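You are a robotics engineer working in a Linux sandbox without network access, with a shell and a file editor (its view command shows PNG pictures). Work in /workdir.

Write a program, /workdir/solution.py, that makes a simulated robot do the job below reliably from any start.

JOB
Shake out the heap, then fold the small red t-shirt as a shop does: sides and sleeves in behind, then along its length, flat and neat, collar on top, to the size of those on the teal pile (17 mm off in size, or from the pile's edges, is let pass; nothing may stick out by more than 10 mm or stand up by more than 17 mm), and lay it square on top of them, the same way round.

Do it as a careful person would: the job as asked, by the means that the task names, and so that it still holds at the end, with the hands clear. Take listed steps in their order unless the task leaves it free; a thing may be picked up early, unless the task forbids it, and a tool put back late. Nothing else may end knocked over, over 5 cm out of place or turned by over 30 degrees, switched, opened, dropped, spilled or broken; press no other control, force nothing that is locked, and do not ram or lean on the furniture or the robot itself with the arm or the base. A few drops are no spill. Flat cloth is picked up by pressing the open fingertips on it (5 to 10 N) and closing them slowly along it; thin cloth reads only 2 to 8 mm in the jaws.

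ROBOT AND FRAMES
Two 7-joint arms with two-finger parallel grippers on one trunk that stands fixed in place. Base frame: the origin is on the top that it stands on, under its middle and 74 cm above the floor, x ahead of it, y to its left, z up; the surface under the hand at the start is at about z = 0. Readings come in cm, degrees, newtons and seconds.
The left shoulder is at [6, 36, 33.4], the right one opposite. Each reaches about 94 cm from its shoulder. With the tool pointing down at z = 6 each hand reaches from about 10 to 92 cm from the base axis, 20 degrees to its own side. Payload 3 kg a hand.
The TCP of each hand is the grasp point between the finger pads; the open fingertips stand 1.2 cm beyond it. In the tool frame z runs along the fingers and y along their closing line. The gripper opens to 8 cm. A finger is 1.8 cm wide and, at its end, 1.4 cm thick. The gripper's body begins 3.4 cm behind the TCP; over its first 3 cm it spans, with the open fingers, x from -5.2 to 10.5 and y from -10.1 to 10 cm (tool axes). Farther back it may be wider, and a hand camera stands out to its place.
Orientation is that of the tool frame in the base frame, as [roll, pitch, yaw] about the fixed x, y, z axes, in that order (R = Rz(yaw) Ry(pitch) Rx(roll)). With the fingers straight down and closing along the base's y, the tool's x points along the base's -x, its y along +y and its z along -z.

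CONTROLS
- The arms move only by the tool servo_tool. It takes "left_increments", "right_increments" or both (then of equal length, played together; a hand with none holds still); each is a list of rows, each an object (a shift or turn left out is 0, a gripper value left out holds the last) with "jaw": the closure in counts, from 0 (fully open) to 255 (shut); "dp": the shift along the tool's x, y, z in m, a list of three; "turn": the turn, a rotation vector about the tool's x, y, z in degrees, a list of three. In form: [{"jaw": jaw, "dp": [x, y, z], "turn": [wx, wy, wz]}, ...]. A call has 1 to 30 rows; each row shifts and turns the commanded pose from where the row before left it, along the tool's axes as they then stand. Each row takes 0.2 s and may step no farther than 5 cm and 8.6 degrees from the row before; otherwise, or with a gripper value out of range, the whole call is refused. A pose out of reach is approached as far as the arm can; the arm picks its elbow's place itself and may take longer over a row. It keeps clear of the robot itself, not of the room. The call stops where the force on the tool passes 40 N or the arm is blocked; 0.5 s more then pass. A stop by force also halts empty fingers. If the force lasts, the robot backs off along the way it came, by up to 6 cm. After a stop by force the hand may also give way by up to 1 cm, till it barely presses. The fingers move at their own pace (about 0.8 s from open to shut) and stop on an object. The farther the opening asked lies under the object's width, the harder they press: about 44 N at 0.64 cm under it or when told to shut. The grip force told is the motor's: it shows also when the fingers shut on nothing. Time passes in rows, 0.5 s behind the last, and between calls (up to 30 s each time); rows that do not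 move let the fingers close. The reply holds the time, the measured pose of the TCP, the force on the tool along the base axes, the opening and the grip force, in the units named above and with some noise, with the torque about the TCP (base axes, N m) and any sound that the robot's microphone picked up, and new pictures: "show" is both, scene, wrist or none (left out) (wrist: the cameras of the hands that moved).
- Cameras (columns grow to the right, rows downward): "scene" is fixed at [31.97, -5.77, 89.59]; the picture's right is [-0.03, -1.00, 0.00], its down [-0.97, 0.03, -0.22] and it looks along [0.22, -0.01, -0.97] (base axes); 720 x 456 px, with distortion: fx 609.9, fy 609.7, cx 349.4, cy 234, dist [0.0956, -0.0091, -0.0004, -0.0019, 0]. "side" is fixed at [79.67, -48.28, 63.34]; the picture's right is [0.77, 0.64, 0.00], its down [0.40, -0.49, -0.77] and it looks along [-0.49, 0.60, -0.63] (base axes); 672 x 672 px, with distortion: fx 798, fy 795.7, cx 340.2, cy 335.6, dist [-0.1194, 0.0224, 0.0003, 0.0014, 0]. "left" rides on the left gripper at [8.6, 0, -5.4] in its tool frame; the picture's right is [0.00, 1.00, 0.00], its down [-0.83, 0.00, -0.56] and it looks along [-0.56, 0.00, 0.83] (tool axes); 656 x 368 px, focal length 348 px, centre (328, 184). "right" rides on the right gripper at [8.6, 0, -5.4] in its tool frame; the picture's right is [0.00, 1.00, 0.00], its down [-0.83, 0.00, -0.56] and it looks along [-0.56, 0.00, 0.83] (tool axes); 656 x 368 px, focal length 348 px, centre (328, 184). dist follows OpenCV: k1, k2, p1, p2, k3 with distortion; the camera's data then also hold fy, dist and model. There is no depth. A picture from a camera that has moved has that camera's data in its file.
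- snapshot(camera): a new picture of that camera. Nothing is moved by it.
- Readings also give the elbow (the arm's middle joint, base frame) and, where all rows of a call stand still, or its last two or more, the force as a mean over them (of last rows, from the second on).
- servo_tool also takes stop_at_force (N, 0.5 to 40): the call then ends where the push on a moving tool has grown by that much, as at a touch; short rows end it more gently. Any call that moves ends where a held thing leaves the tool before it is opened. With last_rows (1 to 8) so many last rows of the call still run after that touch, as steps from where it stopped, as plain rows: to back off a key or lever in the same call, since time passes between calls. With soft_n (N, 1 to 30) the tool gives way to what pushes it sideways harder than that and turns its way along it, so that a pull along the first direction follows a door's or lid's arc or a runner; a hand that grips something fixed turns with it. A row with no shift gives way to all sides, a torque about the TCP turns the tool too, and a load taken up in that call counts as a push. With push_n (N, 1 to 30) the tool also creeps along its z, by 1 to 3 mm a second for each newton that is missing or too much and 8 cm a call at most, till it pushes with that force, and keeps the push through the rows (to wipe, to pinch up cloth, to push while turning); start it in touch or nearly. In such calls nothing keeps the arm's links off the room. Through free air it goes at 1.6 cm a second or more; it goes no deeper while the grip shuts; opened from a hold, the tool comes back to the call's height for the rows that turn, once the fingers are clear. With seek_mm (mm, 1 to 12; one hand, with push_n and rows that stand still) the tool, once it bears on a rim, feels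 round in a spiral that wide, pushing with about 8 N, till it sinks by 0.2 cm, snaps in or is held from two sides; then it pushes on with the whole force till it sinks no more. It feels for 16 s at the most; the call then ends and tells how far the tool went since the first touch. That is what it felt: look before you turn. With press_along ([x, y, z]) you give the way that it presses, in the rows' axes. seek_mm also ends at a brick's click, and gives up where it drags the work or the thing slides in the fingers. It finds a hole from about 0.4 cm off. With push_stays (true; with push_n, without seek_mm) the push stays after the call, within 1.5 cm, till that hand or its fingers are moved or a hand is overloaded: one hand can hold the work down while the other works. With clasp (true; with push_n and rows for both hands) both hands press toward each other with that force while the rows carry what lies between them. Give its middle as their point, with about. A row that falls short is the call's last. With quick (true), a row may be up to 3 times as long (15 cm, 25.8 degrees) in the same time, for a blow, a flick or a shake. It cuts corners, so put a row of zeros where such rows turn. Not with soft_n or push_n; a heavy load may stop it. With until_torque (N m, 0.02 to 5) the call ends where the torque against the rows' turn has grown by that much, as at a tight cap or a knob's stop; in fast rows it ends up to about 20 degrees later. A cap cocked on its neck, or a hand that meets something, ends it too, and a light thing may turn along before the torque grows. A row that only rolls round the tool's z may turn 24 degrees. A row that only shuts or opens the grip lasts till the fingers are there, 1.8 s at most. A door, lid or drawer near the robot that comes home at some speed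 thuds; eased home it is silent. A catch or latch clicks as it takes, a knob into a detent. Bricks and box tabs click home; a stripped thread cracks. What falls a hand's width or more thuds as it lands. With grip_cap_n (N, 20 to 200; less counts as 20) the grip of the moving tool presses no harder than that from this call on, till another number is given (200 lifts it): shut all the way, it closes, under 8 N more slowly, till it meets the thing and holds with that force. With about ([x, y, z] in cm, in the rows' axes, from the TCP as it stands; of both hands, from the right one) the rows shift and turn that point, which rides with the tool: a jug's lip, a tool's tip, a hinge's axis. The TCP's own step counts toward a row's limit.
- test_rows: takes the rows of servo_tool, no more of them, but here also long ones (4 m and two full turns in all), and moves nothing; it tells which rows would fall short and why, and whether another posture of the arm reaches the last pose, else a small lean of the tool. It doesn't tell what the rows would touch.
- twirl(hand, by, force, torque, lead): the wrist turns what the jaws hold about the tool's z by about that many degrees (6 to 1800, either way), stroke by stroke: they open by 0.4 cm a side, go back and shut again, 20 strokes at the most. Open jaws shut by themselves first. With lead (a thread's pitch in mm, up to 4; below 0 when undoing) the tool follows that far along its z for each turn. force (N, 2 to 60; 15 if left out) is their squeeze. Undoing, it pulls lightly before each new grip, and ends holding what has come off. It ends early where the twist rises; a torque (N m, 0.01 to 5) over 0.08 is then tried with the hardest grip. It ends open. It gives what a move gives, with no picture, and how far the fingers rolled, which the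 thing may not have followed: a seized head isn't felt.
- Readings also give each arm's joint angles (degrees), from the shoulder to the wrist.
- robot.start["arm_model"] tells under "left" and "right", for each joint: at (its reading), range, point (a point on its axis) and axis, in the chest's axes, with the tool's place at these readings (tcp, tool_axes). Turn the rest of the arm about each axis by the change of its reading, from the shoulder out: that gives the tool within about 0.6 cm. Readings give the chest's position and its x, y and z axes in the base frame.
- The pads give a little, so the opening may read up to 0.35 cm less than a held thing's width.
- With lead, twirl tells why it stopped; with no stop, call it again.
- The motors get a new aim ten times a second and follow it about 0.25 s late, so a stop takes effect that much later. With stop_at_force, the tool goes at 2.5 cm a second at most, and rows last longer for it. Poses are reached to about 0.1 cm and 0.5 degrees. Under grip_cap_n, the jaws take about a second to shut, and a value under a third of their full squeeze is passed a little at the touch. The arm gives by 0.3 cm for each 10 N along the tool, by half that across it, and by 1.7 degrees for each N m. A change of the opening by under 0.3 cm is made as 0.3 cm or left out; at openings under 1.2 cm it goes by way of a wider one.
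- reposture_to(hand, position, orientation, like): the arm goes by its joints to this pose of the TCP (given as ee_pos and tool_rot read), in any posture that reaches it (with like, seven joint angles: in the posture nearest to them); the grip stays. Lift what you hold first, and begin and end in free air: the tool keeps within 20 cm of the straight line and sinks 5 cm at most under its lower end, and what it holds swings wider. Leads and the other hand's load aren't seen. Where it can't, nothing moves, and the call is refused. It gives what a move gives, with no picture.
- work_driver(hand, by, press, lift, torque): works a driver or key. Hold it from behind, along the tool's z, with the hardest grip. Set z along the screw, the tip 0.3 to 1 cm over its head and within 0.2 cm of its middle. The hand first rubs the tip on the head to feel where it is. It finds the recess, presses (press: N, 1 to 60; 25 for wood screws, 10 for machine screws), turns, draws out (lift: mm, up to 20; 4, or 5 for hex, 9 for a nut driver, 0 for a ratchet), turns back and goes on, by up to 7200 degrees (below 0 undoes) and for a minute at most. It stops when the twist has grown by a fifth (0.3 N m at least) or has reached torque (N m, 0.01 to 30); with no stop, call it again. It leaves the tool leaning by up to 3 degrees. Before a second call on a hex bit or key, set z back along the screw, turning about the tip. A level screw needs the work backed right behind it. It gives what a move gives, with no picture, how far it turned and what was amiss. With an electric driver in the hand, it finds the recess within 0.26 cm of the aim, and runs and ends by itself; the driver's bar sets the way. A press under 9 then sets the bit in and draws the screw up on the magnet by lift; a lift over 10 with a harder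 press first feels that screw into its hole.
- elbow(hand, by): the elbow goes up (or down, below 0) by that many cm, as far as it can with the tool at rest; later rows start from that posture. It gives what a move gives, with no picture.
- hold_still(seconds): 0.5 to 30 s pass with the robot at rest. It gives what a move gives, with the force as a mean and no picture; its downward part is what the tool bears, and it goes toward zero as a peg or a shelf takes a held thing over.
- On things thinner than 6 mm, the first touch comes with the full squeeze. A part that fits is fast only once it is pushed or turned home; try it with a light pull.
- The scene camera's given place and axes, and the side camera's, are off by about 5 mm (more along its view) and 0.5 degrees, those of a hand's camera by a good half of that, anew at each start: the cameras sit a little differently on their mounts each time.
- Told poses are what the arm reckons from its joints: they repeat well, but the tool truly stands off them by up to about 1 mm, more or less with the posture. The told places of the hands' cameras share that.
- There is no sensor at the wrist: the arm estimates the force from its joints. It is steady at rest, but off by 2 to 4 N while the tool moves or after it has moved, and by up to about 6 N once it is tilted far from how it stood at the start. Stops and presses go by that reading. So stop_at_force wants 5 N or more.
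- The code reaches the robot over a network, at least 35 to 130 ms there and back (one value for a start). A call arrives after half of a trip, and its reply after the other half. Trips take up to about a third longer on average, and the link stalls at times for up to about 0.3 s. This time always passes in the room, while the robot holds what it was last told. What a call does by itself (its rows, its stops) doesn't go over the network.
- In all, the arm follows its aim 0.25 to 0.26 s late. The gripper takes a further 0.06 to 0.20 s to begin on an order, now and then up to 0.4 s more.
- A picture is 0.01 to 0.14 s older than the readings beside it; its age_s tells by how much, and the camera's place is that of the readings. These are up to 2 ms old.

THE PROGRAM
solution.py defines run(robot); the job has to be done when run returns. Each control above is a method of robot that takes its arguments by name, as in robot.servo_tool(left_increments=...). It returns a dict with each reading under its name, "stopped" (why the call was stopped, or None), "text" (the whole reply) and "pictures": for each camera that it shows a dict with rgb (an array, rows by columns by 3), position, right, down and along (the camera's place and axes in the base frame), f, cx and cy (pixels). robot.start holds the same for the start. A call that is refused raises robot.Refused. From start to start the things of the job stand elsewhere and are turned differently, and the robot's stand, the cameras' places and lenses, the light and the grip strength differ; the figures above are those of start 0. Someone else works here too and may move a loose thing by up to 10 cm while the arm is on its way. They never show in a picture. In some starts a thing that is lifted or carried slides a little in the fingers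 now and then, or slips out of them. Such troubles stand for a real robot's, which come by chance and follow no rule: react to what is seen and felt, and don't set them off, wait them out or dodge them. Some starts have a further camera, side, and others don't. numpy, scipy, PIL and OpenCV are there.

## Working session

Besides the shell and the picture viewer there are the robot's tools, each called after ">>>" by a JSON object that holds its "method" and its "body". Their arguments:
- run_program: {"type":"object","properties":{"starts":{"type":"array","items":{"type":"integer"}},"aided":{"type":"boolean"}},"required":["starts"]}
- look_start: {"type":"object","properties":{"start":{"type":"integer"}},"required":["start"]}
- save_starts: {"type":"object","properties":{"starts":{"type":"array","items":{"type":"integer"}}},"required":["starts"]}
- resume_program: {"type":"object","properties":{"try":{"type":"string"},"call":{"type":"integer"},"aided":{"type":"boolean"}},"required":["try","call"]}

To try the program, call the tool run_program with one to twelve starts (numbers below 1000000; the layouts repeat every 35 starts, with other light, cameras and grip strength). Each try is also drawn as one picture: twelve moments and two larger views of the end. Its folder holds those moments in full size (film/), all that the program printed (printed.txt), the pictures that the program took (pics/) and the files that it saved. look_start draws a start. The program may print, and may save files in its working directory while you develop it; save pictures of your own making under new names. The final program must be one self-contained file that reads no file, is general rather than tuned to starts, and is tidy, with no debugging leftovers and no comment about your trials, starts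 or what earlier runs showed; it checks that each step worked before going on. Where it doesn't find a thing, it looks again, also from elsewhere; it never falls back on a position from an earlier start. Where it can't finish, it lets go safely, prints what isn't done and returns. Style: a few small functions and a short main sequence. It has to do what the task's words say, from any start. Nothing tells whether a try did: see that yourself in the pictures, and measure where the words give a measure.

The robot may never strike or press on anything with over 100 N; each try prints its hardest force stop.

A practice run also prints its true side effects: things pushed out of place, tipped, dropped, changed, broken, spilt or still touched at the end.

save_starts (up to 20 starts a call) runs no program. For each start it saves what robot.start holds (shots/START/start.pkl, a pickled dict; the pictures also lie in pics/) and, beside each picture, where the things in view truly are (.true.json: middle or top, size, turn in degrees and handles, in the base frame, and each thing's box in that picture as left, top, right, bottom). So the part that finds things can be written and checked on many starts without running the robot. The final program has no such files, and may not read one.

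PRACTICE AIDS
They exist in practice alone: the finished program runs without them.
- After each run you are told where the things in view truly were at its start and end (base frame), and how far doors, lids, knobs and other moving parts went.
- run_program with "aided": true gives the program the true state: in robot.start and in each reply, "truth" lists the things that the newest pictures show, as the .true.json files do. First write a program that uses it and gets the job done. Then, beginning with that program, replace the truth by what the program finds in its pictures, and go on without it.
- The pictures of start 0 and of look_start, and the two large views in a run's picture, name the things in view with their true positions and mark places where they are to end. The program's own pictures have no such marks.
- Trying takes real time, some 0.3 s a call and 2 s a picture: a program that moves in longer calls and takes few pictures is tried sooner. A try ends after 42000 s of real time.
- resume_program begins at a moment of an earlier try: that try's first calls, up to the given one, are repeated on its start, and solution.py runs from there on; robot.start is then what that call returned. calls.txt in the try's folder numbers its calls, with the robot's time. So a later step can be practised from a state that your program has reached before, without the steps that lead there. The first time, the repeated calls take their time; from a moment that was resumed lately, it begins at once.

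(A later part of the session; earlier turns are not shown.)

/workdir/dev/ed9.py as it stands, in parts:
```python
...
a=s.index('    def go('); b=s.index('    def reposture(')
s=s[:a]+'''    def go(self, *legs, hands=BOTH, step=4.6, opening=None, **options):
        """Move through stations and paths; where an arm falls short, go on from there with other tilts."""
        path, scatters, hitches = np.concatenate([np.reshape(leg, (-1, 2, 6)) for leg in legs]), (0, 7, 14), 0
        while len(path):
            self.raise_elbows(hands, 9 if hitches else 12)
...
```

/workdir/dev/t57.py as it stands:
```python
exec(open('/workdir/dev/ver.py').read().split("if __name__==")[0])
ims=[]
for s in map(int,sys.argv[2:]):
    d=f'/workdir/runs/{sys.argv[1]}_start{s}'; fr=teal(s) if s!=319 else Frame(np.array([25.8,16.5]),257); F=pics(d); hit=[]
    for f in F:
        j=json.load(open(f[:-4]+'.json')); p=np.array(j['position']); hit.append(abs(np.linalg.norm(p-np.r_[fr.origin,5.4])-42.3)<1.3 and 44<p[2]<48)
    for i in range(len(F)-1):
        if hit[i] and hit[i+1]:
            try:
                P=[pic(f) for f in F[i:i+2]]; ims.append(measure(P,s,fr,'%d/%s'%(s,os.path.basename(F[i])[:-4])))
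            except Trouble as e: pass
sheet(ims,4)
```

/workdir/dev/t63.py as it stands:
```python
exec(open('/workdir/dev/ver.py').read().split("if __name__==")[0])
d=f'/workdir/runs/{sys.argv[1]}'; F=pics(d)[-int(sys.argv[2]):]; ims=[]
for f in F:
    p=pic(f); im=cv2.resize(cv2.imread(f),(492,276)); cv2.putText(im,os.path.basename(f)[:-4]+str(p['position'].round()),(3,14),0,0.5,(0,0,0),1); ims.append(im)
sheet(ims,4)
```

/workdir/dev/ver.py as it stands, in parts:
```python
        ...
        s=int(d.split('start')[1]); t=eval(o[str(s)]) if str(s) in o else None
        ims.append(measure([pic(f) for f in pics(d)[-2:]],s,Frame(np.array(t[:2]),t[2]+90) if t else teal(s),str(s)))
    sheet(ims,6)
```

>>> {"method": "run_program", "body": {"starts": [328,329,330,331,332,333,334,335,336,337,338,377]}}

```text
start 328: the program ran to its end; ended at 66 s after 24 calls; force stops 0; side effects: none; picture: runs/052_start328/film.png
truly, at the start (base frame, cm): small red t-shirt middle [21.4, 4.4, 3.1], its own corners (two of the hem, then the upper outer ends) [[24.7, 3.6, 0.8], [22.9, 5.6, 0.1], [21.0, 14.8, 0.1], [18.4, -5.6, 0.2]], the middle of its top edge [16.8, 5.2, 0.2], 21% lying open; folded teal t-shirt middle [44.8, 32.5, 3.6], turned 60.0 degrees; folded teal t-shirt middle [43.2, 32.3, 1.5], turned 57.0 degrees; t-shirt tray middle [44.1, 32.4, 0.5], turned 58.0 degrees
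truly, at the end (base frame, cm): small red t-shirt middle [21.4, 4.4, 3.1], its own corners (two of the hem, then the upper outer ends) [[24.7, 3.6, 0.8], [22.9, 5.6, 0.1], [21.0, 14.8, 0.1], [18.4, -5.6, 0.2]], the middle of its top edge [16.8, 5.2, 0.2], 21% lying open; folded teal t-shirt middle [44.8, 32.5, 3.6], turned 60.0 degrees; folded teal t-shirt middle [43.2, 32.3, 1.5], turned 57.0 degrees
Setback: there is no room on the table where both arms can fold the shirt
Not done: the red shirt does not lie neatly folded on the pile.

start 329: the program ran to its end; ended at 592 s after 315 calls; force stops 0; side effects: none; picture: runs/052_start329/film.png
truly, at the start (base frame, cm): small red t-shirt middle [50.7, -10.9, 3.1], its own corners (two of the hem, then the upper outer ends) [[54.0, -11.9, 0.8], [52.3, -9.8, 0.1], [51.3, -0.5, 0.1], [46.8, -20.5, 0.2]], the middle of its top edge [46.2, -9.6, 0.2], 21% lying open; folded teal t-shirt middle [58.3, 24.2, 3.6], turned 67.0 degrees; folded teal t-shirt middle [57.4, 24.7, 1.5], turned 64.0 degrees; t-shirt tray middle [57.6, 24.0, 0.5], turned 66.0 degrees
truly, at the end (base frame, cm): small red t-shirt middle [59.2, 24.0, 5.8], its own corners (two of the hem, then the upper outer ends) [[47.5, 24.2, 5.1], [51.9, 30.5, 5.4], [54.1, 21.3, 6.0], [55.6, 28.6, 6.1]], the middle of its top edge [49.1, 28.3, 4.9], 27% lying open; folded teal t-shirt middle [58.3, 24.2, 3.6], turned 67.0 degrees; folded teal t-shirt middle [57.4, 24.7, 1.5], turned 64.0 degrees; t-shirt tray middle [57.6, 24.0, 0.5], turned 66.0 degrees
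The red shirt lies folded on the pile.

start 330: the program ran to its end; ended at 405 s after 194 calls; force stops 1, the hardest at 48 N; side effects: none; picture: runs/052_start330/film.png
truly, at the start (base frame, cm): small red t-shirt middle [47.1, 1.6, 3.1], its own corners (two of the hem, then the upper outer ends) [[49.6, 3.9, 0.8], [46.9, 3.5, 0.1], [38.3, 7.1, 0.1], [53.6, -6.5, 0.2]], the middle of its top edge [43.7, -1.8, 0.2], 22% lying open; folded teal t-shirt middle [47.5, 37.5, 3.6], turned 90.0 degrees; folded teal t-shirt middle [46.5, 37.5, 1.5], turned 87.0 degrees; t-shirt tray middle [46.9, 37.1, 0.5], turned 89.0 degrees
truly, at the end (base frame, cm): small red t-shirt middle [48.4, 37.7, 5.7], its own corners (two of the hem, then the upper outer ends) [[38.5, 33.2, 4.9], [37.9, 41.2, 5.1], [46.0, 34.0, 6.0], [46.4, 41.7, 5.6]], the middle of its top edge [36.5, 38.0, 4.8], 27% lying open; folded teal t-shirt middle [47.5, 37.5, 3.6], turned 90.0 degrees; folded teal t-shirt middle [46.5, 37.5, 1.5], turned 87.0 degrees; t-shirt tray middle [46.9, 37.1, 0.5], turned 89.0 degrees
The red shirt lies folded on the pile.

start 331: the program ran to its end; ended at 1152 s after 652 calls; force stops 3, the hardest at 61 N; side effects: none; picture: runs/052_start331/film.png
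truly, at the start (base frame, cm): small red t-shirt middle [61.8, -2.4, 3.1], its own corners (two of the hem, then the upper outer ends) [[62.7, 0.9, 0.8], [60.7, -0.8, 0.1], [51.4, -2.3, 0.1], [71.6, -5.8, 0.2]], the middle of its top edge [60.8, -7.0, 0.2], 21% lying open; folded teal t-shirt middle [31.4, 15.9, 3.6], turned 131.0 degrees; folded teal t-shirt middle [30.5, 15.4, 1.5], turned 128.0 degrees; t-shirt tray middle [31.3, 15.2, 0.5], turned 130.0 degrees
truly, at the end (base frame, cm): small red t-shirt middle [32.9, 17.2, 5.9], its own corners (two of the hem, then the upper outer ends) [[29.5, 8.0, 5.1], [21.0, 15.5, 5.2], [26.0, 16.6, 6.3], [28.4, 14.7, 5.7]], the middle of its top edge [25.3, 9.5, 4.8], 26% lying open; folded teal t-shirt middle [32.2, 16.5, 3.6], turned 130.0 degrees; folded teal t-shirt middle [31.3, 15.9, 1.5], turned 128.0 degrees; t-shirt tray middle [32.1, 15.8, 0.5], turned 129.0 degrees
Setback: the arms have no room for the next move
The red shirt lies folded on the pile.

start 332: the program ran to its end; ended at 394 s after 195 calls; force stops 0; side effects: none; picture: runs/052_start332/film.png
truly, at the start (base frame, cm): small red t-shirt middle [55.4, -19.3, 3.1], its own corners (two of the hem, then the upper outer ends) [[58.8, -19.2, 0.8], [56.5, -17.8, 0.1], [52.3, -9.4, 0.1], [55.1, -29.7, 0.2]], the middle of its top edge [50.7, -19.7, 0.2], 21% lying open; folded teal t-shirt middle [60.3, 29.3, 3.6], turned 65.0 degrees; folded teal t-shirt middle [59.4, 29.4, 1.5], turned 63.0 degrees; t-shirt tray middle [59.7, 29.1, 0.5], turned 64.0 degrees
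truly, at the end (base frame, cm): small red t-shirt middle [61.7, 28.7, 5.7], its own corners (two of the hem, then the upper outer ends) [[50.8, 31.1, 5.4], [54.5, 35.2, 5.8], [56.2, 27.3, 6.2], [60.7, 34.4, 5.7]], the middle of its top edge [51.3, 34.1, 5.2], 27% lying open; folded teal t-shirt middle [60.3, 29.3, 3.6], turned 65.0 degrees; folded teal t-shirt middle [59.4, 29.4, 1.5], turned 63.0 degrees; t-shirt tray middle [59.7, 29.1, 0.5], turned 64.0 degrees
The red shirt lies folded on the pile.

start 333: the program ran to its end; ended at 1284 s after 712 calls; force stops 2, the hardest at 44 N; side effects: none; picture: runs/052_start333/film.png
truly, at the start (base frame, cm): small red t-shirt middle [55.4, -9.1, 3.1], its own corners (two of the hem, then the upper outer ends) [[57.1, -6.1, 0.8], [54.7, -7.3, 0.1], [45.4, -6.3, 0.1], [64.0, -14.9, 0.2]], the middle of its top edge [53.2, -13.2, 0.2], 21% lying open; folded teal t-shirt middle [34.6, 17.3, 3.6], turned 142.0 degrees; folded teal t-shirt middle [34.3, 16.0, 1.5], turned 139.0 degrees; t-shirt tray middle [34.7, 16.6, 0.5], turned 141.0 degrees
truly, at the end (base frame, cm): small red t-shirt middle [36.3, -33.7, 1.1], its own corners (two of the hem, then the upper outer ends) [[19.4, -18.9, 0.2], [45.1, -10.4, 1.4], [31.5, -37.4, 0.1], [43.8, -38.5, 0.1]], the middle of its top edge [35.7, -50.8, 0.2], 49% lying open; folded teal t-shirt middle [34.3, 16.3, 3.6], turned 145.0 degrees
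Setback: a part of the shirt sticks out
Setback: a part of the shirt stands up
Setback: a move was cut short: stopped (right hand): the arm was blocked; the commanded pose is now the measured one
Setback: a move was cut short: stopped (right hand): the arm was blocked; the commanded pose is now the measured one
Setback: a move was cut short: stopped in row 5 (right hand): the force on the tool passed its limit at 44 N (the readings are from after the stop) (hand on the other arm); the commanded pose is now the measured one
Setback: a move was cut short: stopped (right hand): the force on the tool passed its limit at 40 N (the readings are from after the stop); the commanded pose is now the measured one
Not done: the red shirt does not lie neatly folded on the pile.

start 334: the program ran to its end; ended at 1083 s after 598 calls; force stops 1, the hardest at 52 N; side effects: none; picture: runs/052_start334/film.png
truly, at the start (base frame, cm): small red t-shirt middle [52.1, -36.8, 3.1], its own corners (two of the hem, then the upper outer ends) [[55.3, -35.8, 0.8], [52.8, -35.0, 0.1], [46.8, -27.8, 0.1], [54.2, -46.9, 0.2]], the middle of its top edge [47.6, -38.2, 0.2], 22% lying open; folded teal t-shirt middle [55.6, 0.2, 3.6], turned 72.0 degrees; folded teal t-shirt middle [54.7, 0.7, 1.5], turned 69.0 degrees; t-shirt tray middle [54.9, -0.1, 0.5], turned 71.0 degrees
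truly, at the end (base frame, cm): small red t-shirt middle [56.9, 0.0, 5.9], its own corners (two of the hem, then the upper outer ends) [[46.1, -0.8, 5.8], [48.4, 5.8, 5.5], [54.1, 2.6, 6.1], [54.9, 4.3, 6.4]], the middle of its top edge [46.5, 3.9, 4.9], 26% lying open; folded teal t-shirt middle [55.9, 0.0, 3.6], turned 72.0 degrees; folded teal t-shirt middle [55.0, 0.6, 1.5], turned 70.0 degrees; t-shirt tray middle [55.3, -0.3, 0.5], turned 71.0 degrees
Setback: the arms have no room for the next move
The red shirt lies folded on the pile.

start 335: the program ran to its end; ended at 395 s after 204 calls; force stops 2, the hardest at 52 N; side effects: none; picture: runs/052_start335/film.png
truly, at the start (base frame, cm): small red t-shirt middle [47.5, -5.2, 3.1], its own corners (two of the hem, then the upper outer ends) [[50.8, -6.0, 0.8], [49.1, -4.0, 0.1], [47.6, 5.3, 0.1], [44.1, -14.9, 0.2]], the middle of its top edge [42.9, -4.1, 0.2], 21% lying open; folded teal t-shirt middle [53.1, 28.4, 3.6], turned 64.0 degrees; folded teal t-shirt middle [52.2, 28.8, 1.5], turned 62.0 degrees; t-shirt tray middle [52.5, 28.2, 0.5], turned 63.0 degrees
truly, at the end (base frame, cm): small red t-shirt middle [54.9, 27.7, 5.9], its own corners (two of the hem, then the upper outer ends) [[44.0, 29.4, 5.4], [47.9, 35.8, 4.9], [51.2, 22.8, 6.5], [54.0, 34.0, 6.2]], the middle of its top edge [44.7, 32.2, 5.5], 25% lying open; folded teal t-shirt middle [53.1, 28.4, 3.6], turned 64.0 degrees; folded teal t-shirt middle [52.2, 28.8, 1.5], turned 62.0 degrees; t-shirt tray middle [52.5, 28.2, 0.5], turned 63.0 degrees
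The red shirt lies folded on the pile.

start 336: the program ran to its end; ended at 389 s after 200 calls; force stops 1, the hardest at 56 N; side effects: none; picture: runs/052_start336/film.png
truly, at the start (base frame, cm): small red t-shirt middle [51.0, -16.7, 3.1], its own corners (two of the hem, then the upper outer ends) [[54.3, -16.2, 0.8], [52.0, -15.0, 0.1], [46.9, -7.1, 0.1], [51.7, -27.0, 0.2]], the middle of its top edge [46.4, -17.5, 0.2], 21% lying open; folded teal t-shirt middle [53.2, 28.4, 3.6], turned 98.0 degrees; folded teal t-shirt middle [52.1, 27.6, 1.5], turned 96.0 degrees; t-shirt tray middle [52.7, 27.8, 0.5], turned 97.0 degrees
truly, at the end (base frame, cm): small red t-shirt middle [53.8, 28.9, 5.8], its own corners (two of the hem, then the upper outer ends) [[43.9, 23.7, 5.5], [42.9, 30.5, 5.5], [51.7, 25.4, 6.8], [50.8, 32.7, 5.5]], the middle of its top edge [42.5, 28.4, 5.5], 27% lying open; folded teal t-shirt middle [53.2, 28.4, 3.6], turned 98.0 degrees; folded teal t-shirt middle [52.1, 27.6, 1.5], turned 96.0 degrees; t-shirt tray middle [52.7, 27.8, 0.5], turned 97.0 degrees
The red shirt lies folded on the pile.

start 337: the program ran to its end; ended at 411 s after 197 calls; force stops 1, the hardest at 50 N; side effects: none; picture: runs/052_start337/film.png
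truly, at the start (base frame, cm): small red t-shirt middle [54.4, -5.0, 3.1], its own corners (two of the hem, then the upper outer ends) [[57.5, -3.7, 0.8], [54.9, -3.1, 0.1], [48.2, 3.4, 0.1], [57.5, -14.8, 0.2]], the middle of its top edge [50.0, -6.9, 0.2], 21% lying open; folded teal t-shirt middle [54.2, 29.6, 3.6], turned 89.0 degrees; folded teal t-shirt middle [52.9, 29.1, 1.5], turned 86.0 degrees; t-shirt tray middle [53.7, 29.1, 0.5], turned 87.0 degrees
truly, at the end (base frame, cm): small red t-shirt middle [55.5, 29.9, 5.9], its own corners (two of the hem, then the upper outer ends) [[45.7, 28.6, 5.4], [45.0, 34.9, 5.2], [52.7, 24.3, 6.6], [52.1, 31.7, 5.7]], the middle of its top edge [44.0, 30.9, 4.8], 25% lying open; folded teal t-shirt middle [54.2, 29.6, 3.6], turned 89.0 degrees; folded teal t-shirt middle [52.9, 29.1, 1.5], turned 86.0 degrees; t-shirt tray middle [53.7, 29.1, 0.5], turned 87.0 degrees
The red shirt lies folded on the pile.

start 338: the program ran to its end; ended at 390 s after 194 calls; force stops 1, the hardest at 58 N; side effects: none; picture: runs/052_start338/film.png
truly, at the start (base frame, cm): small red t-shirt middle [54.0, -7.5, 3.1], its own corners (two of the hem, then the upper outer ends) [[57.4, -8.0, 0.8], [55.4, -6.2, 0.1], [52.7, 2.8, 0.1], [51.9, -17.7, 0.2]], the middle of its top edge [49.3, -7.1, 0.2], 21% lying open; folded teal t-shirt middle [57.4, 32.4, 3.6], turned 97.0 degrees; folded teal t-shirt middle [56.3, 31.6, 1.5], turned 95.0 degrees; t-shirt tray middle [56.9, 31.9, 0.5], turned 96.0 degrees
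truly, at the end (base frame, cm): small red t-shirt middle [59.4, 32.6, 6.0], its own corners (two of the hem, then the upper outer ends) [[49.6, 25.8, 5.2], [49.8, 36.9, 5.2], [55.8, 30.9, 7.0], [58.6, 35.3, 6.1]], the middle of its top edge [48.0, 32.3, 4.8], 26% lying open; folded teal t-shirt middle [57.4, 32.4, 3.6], turned 97.0 degrees; folded teal t-shirt middle [56.3, 31.6, 1.5], turned 95.0 degrees; t-shirt tray middle [56.9, 31.9, 0.5], turned 96.0 degrees
The red shirt lies folded on the pile.

start 377: the program ran to its end; ended at 681 s after 357 calls; force stops 1, the hardest at 49 N; side effects: none; picture: runs/052_start377/film.png
truly, at the start (base frame, cm): small red t-shirt middle [47.9, 19.3, 3.1], its own corners (two of the hem, then the upper outer ends) [[51.2, 20.0, 0.8], [48.8, 21.0, 0.1], [43.3, 28.7, 0.1], [49.2, 9.0, 0.2]], the middle of its top edge [43.3, 18.2, 0.2], 21% lying open; folded teal t-shirt middle [39.8, 50.1, 3.6], turned 108.0 degrees; folded teal t-shirt middle [38.8, 49.1, 1.5], turned 105.0 degrees; t-shirt tray middle [39.5, 49.5, 0.5], turned 106.0 degrees
truly, at the end (base frame, cm): small red t-shirt middle [41.4, 50.7, 5.9], its own corners (two of the hem, then the upper outer ends) [[33.7, 43.5, 5.1], [30.1, 51.9, 5.1], [37.5, 50.7, 5.8], [37.1, 45.6, 5.7]], the middle of its top edge [30.6, 48.8, 4.8], 26% lying open; folded teal t-shirt middle [40.6, 50.4, 3.6], turned 108.0 degrees; folded teal t-shirt middle [39.6, 49.5, 1.5], turned 105.0 degrees; t-shirt tray middle [40.3, 49.8, 0.5], turned 107.0 degrees
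The red shirt lies folded on the pile.
```

```bash
cd /workdir; sed -i "s/^        ims.append(measure(\[pic/        if 'Not done' in open(d+'\/printed.txt').read(): continue\n        ims.append(measure([pic/" dev/ver.py; A="329=58.3,24.2,67 330=47.5,37.5,90 331=32.2,16.5,130 332=60.3,29.3,65 334=55.9,0,72 335=53.1,28.4,64 336=53.2,28.4,98 337=54.2,29.6,89 338=57.4,32.4,97 377=40.6,50.4,108"; python dev/ver.py 052 $A | sed 's/  */ /g'; tail -150 runs/052_start333/calls.txt | awk '{printf "%s:%s:%s ",$1,$2,substr($4,1,4)}'
```

```text
329 size [ 0.8 -0.5] edges [-0.4 -0.2 0.4 -0.7] out [0.1 0.2 0.5 0.7] up 0.4 turn 1
330 size [ 0.3 -0.3] edges [-0.3 0.4 0. 0.1] out [0.1 0.1 0.5 0.5] up 0.7 turn 1
331 size [ 0.1 -0.5] edges [ 0.1 -0.2 0.2 -0.7] out [0.2 0.3 0.8 1.2] up 0.4 turn 5
332 size [ 0.3 -0. ] edges [-0.4 -0.6 -0.1 -0.6] out [0.5 0.2 0.1 0.8] up 0.9 turn -4
334 size [-0.8 -0.3] edges [ 0.2 -0.1 -0.6 -0.4] out [0.1 0.2 0.3 0.8] up 0.8 turn 0
335 size [ 0.4 -0.6] edges [-0.4 -0.6 -0.1 -1.2] out [0.5 0.3 0.7 1. ] up 0.7 turn 7
336 size [-0.1 -0.6] edges [-0.4 0.5 -0.5 -0.1] out [0.1 0.1 0.1 0.7] up 0.6 turn -2
337 size [-0.1 -1. ] edges [-0.3 0. -0.4 -0.9] out [0.4 0.1 0.6 0.8] up 0.6 turn -5
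338 size [-0.1 -0.4] edges [ 0.1 -0.8 -0.1 -1.3] out [0.6 0.3 0.6 1.2] up 0.7 turn -2
377 size [-0.4 -0.8] edges [-0.3 0. -0.7 -0.7] out [0.6 0.2 0.4 0.6] up 0.9 turn -1
563:1024.1:test 564:1025.4:serv 565:1028.4:repo 566:1030.7:repo 567:1030.7:snap 568:1035.8:repo 569:1035.9:snap 570:1043.1:repo 571:1043.1:test 572:1044.3:serv 573:1044.3:test 574:1046.0:serv 575:1048.2:serv 576:1054.3:serv 577:1054.4:test 578:1055.7:serv 579:1058.6:repo 580:1058.6:snap 581:1063.8:repo 582:1063.9:snap 583:1065.4:repo 584:1065.5:snap 585:1070.4:repo 586:1070.4:snap 587:1075.7:repo 588:1077.9:repo 589:1080.9:repo 590:1083.8:repo 591:1083.9:snap 592:1083.9:snap 593:1085.4:repo 594:1086.8:repo 595:1086.8:snap 596:1086.8:snap 597:1088.5:repo 598:1090.1:repo 599:1090.1:snap 600:1090.1:snap 601:1092.5:repo 602:1095.2:repo 603:1098.1:repo 604:1100.2:repo 605:1103.2:repo 606:1106.1:repo 607:1106.2:snap 608:1106.2:snap 609:1107.6:repo 610:1109.0:repo 611:1109.1:snap 612:1109.1:snap 613:1110.7:repo 614:1112.3:repo 615:1112.4:snap 616:1112.4:snap 617:1114.8:repo 618:1116.6:repo 619:1119.4:repo 620:1122.4:repo 621:1125.3:repo 622:1125.4:snap 623:1125.4:snap 624:1127.0:repo 625:1128.4:repo 626:1128.5:snap 627:1128.5:snap 628:1130.1:repo 629:1131.7:repo 630:1131.8:snap 631:1131.8:snap 632:1135.5:repo 633:1137.6:repo 634:1137.7:test 635:1138.9:serv 636:1139.0:test 637:1140.7:serv 638:1142.7:serv 639:1144.0:serv 640:1146.0:serv 641:1147.7:serv 642:1149.8:serv 643:1151.0:serv 644:1151.1:test 645:1152.5:serv 646:1152.5:test 647:1155.7:serv 648:1158.6:serv 649:1158.7:test 650:1159.7:serv 651:1163.0:repo 652:1165.5:repo 653:1168.4:repo 654:1171.4:repo 655:1171.4:snap 656:1171.5:snap 657:1172.9:repo 658:1174.3:repo 659:1174.3:snap 660:1174.4:snap 661:1176.0:repo 662:1177.6:repo 663:1177.6:snap 664:1177.7:snap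 665:1180.4:repo 666:1182.4:repo 667:1182.4:snap 668:1187.5:repo 669:1187.6:snap 670:1191.2:repo 671:1193.9:repo 672:1193.9:snap 673:1199.5:repo 674:1199.5:snap 675:1219.5:repo 676:1222.4:repo 677:1222.5:test 678:1224.3:serv 679:1224.4:test 680:1226.1:serv 681:1228.1:serv 682:1229.4:serv 683:1231.2:serv 684:1239.9:serv 685:1241.2:serv 686:1241.2:test 687:1243.7:serv 688:1243.8:test 689:1245.6:serv 690:1245.7:test 691:1250.6:serv 692:1253.2:serv 693:1253.2:test 694:1258.4:serv 695:1260.8:serv 696:1260.9:test 697:1262.0:serv 698:1264.1:repo 699:1268.6:repo 700:1268.7:snap 701:1268.7:snap 702:1270.1:repo 703:1271.5:repo 704:1271.6:snap 705:1271.6:snap 706:1273.2:repo 707:1274.8:repo 708:1274.9:snap 709:1274.9:snap 710:1277.2:repo 711:1280.9:repo 712:1283.7:repo 
```

View /workdir/viz/a.jpg

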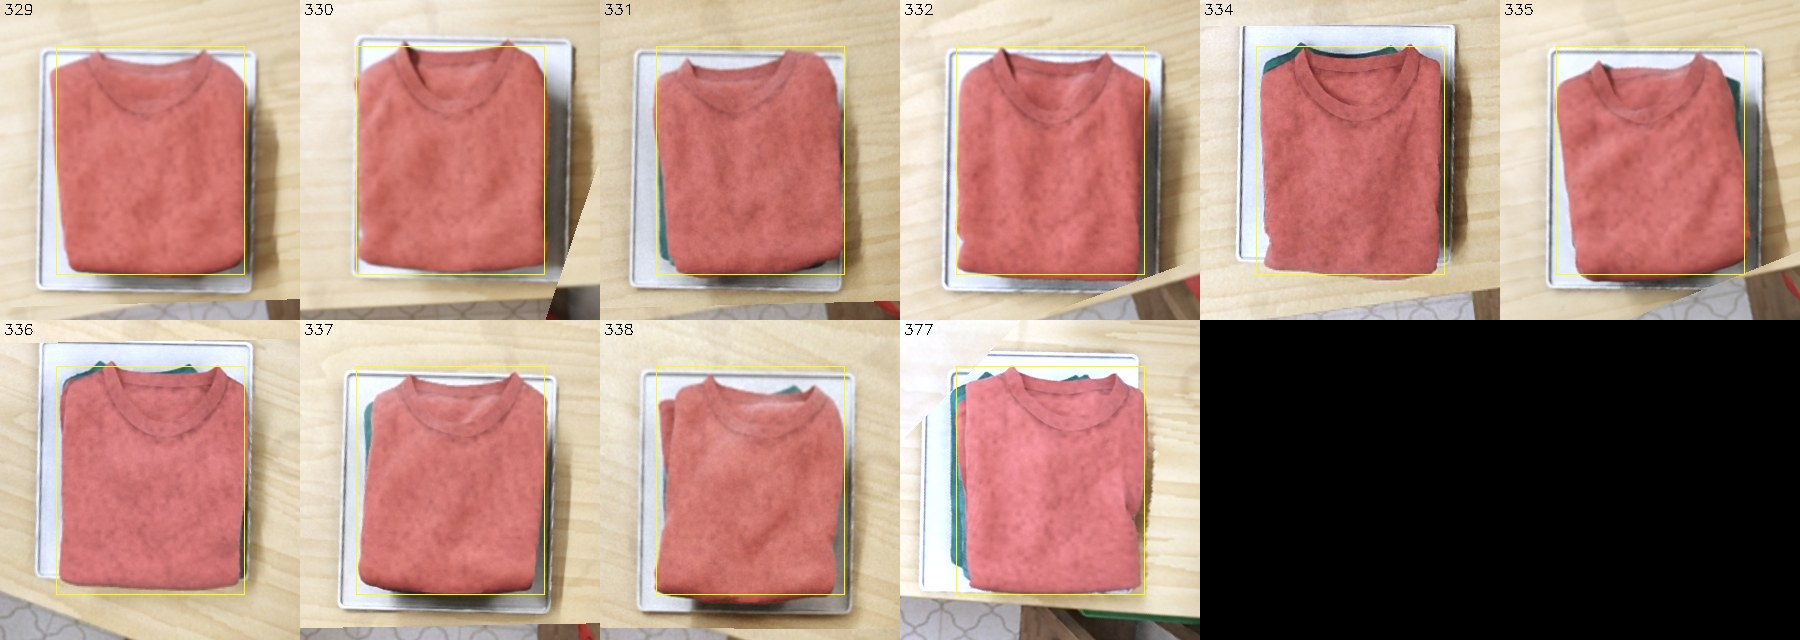

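View /workdir/runs/052_start333/film.png

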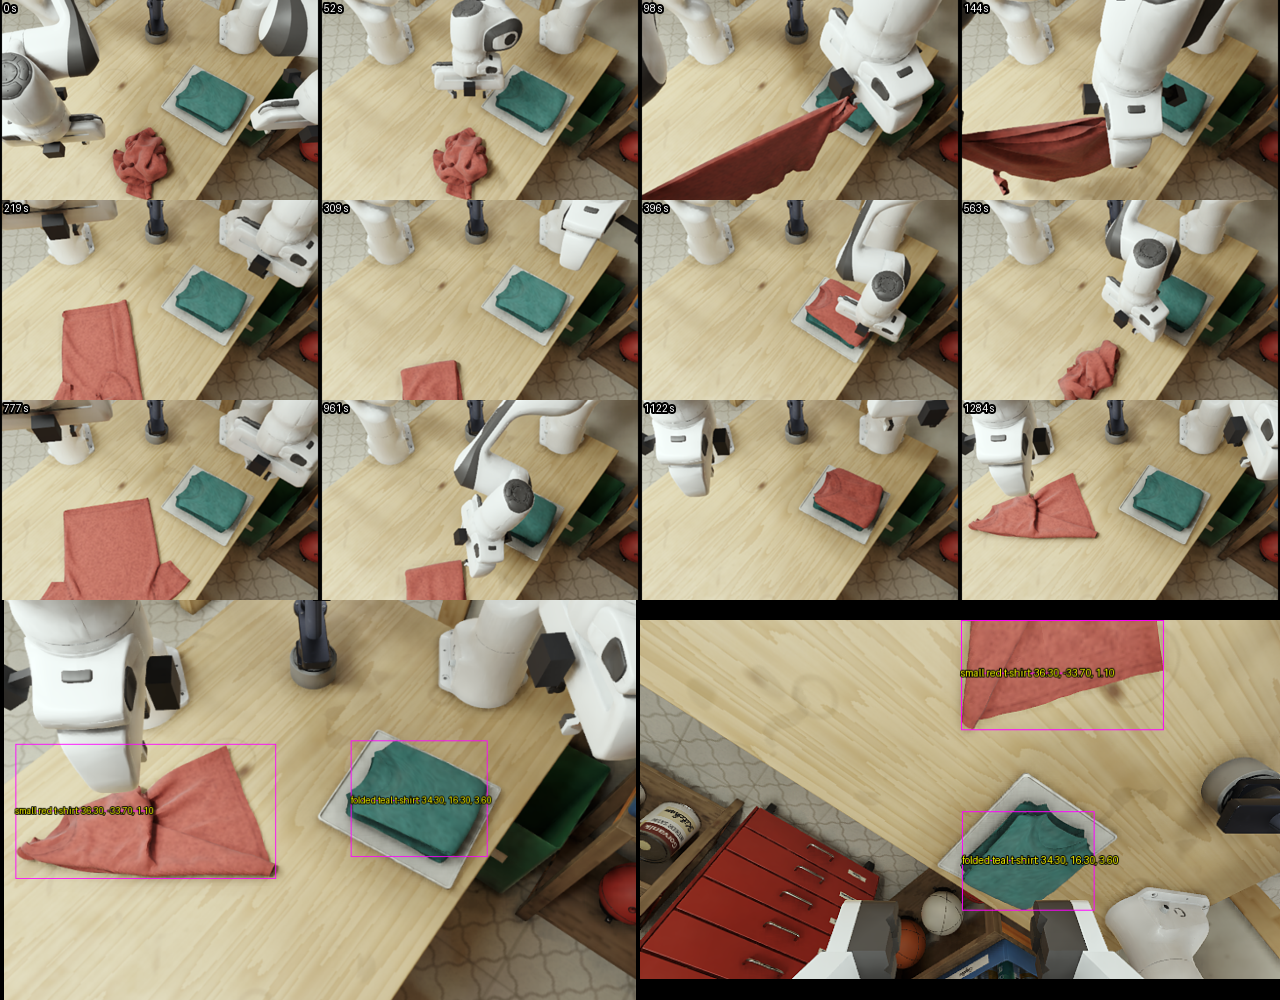

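```bash
cd /workdir; cmp solution.py dev/final_052.py && diff -r src dev/src_052 && echo unchanged; python dev/t63.py 052_start333 40 && python - <<'E'
import cv2
im=cv2.imread('/workdir/viz/a.jpg'); cv2.imwrite('/workdir/viz/b.jpg',cv2.resize(im,None,fx=0.7,fy=0.7,interpolation=cv2.INTER_AREA),[1,88])
E
python dev/t57.py 052 333 | sed 's/  */ /g'; grep -h "repos" runs/03[4-9]*/log.txt runs/04*/log.txt | grep -v " None \[" | grep "^#" | cut -c1-330; echo; grep -c "repos" runs/03[4-9]*/log.txt runs/04*/log.txt | awk -F: '{s+=$2} END {print s}'
```

```text
unchanged
333/278_left size [0.3 0.3] edges [ 0.2 -0.2 0.5 0.2] out [0.2 0.4 0.8 0.9] up 0.9 turn -4
333/636_left size [0.1 0. ] edges [0.7 0.9 0.7 0.9] out [0.1 0.4 0.1 1.3] up 2.0 turn 4
#36 real 12 clk 98.7 l [21.7, -27.4, 1.5, 7.7, -28.6, -3.7] F[0.4, -0.1, -2.0] g3.94 r [62.6, -22.1, 2.0, 188.0, 25.7, 3.5] F[-0.5, 2.7, -1.7] g3.98 stopped (left hand): the arm was blocked (arm near the other ['hand', 'position', 'orientation', 'like'] 0 repos J [48, 52, 26, 95, 11, 46, 65] [25, 37, -14, 132, -19, -15, -153] E 
#480 real 5 clk 820.7 l [37.1, -9.9, 22.7, 21.3, -18.4, -6.5] F[-2.1, 0.8, -1.2] g3.94 r [42.0, -20.1, 47.1, -0.1, -45.1, -0.0] F[-0.6, 0.1, -0.9] g3.95 stopped (right hand): the force on the tool passed its limit ['hand', 'position', 'orientation', 'like'] 0 repos J [50, 11, 1, 118, 21, 60, 60] [23, 0, -7, 97, 14, 126, 20] E [1
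#273 real 5 clk 486.0 l [42.2, -1.2, 23.5, -28.2, -6.0, 11.9] F[0.5, 0.5, -0.9] g3.94 r [42.0, -20.2, 47.0, 0.2, -45.1, -0.0] F[0.7, -1.6, -0.1] g4.03 stopped (left hand): the arm was blocked; the commanded pose ['hand', 'position', 'orientation', 'like'] 0 repos J [38, 8, 10, 119, -5, 66, 22] [22, 0, -7, 97, 14, 126, 19] E [15,
#108 real 4 clk 237.0 l [32.9, -11.5, 34.8, -20.5, -6.8, 13.1] F[0.2, 0.7, -2.2] g2.43 r [42.1, -20.1, 46.9, -0.1, -45.0, -0.0] F[0.1, -1.4, -0.2] g2.4 stopped (right hand): the force on the tool passed its limit ['hand', 'position', 'orientation', 'like'] 0 repos J [57, 8, 4, 102, -1, 85, 41] [22, 0, -6, 97, 14, 126, 20] E [12,
#109 real 2 clk 237.8 l [33.0, -11.4, 34.8, -20.3, -6.9, 13.0] F[1.2, 0.5, -1.2] g2.43 r [42.1, -20.1, 47.0, -0.0, -44.9, -0.1] F[1.2, -1.2, -0.3] g2.4 stopped (left hand): the arm was blocked (arm near the other ['hand', 'position', 'orientation', 'like'] 0 repos J [57, 8, 4, 102, -1, 85, 41] [22, 0, -6, 97, 14, 126, 20] E [12,

4676
```

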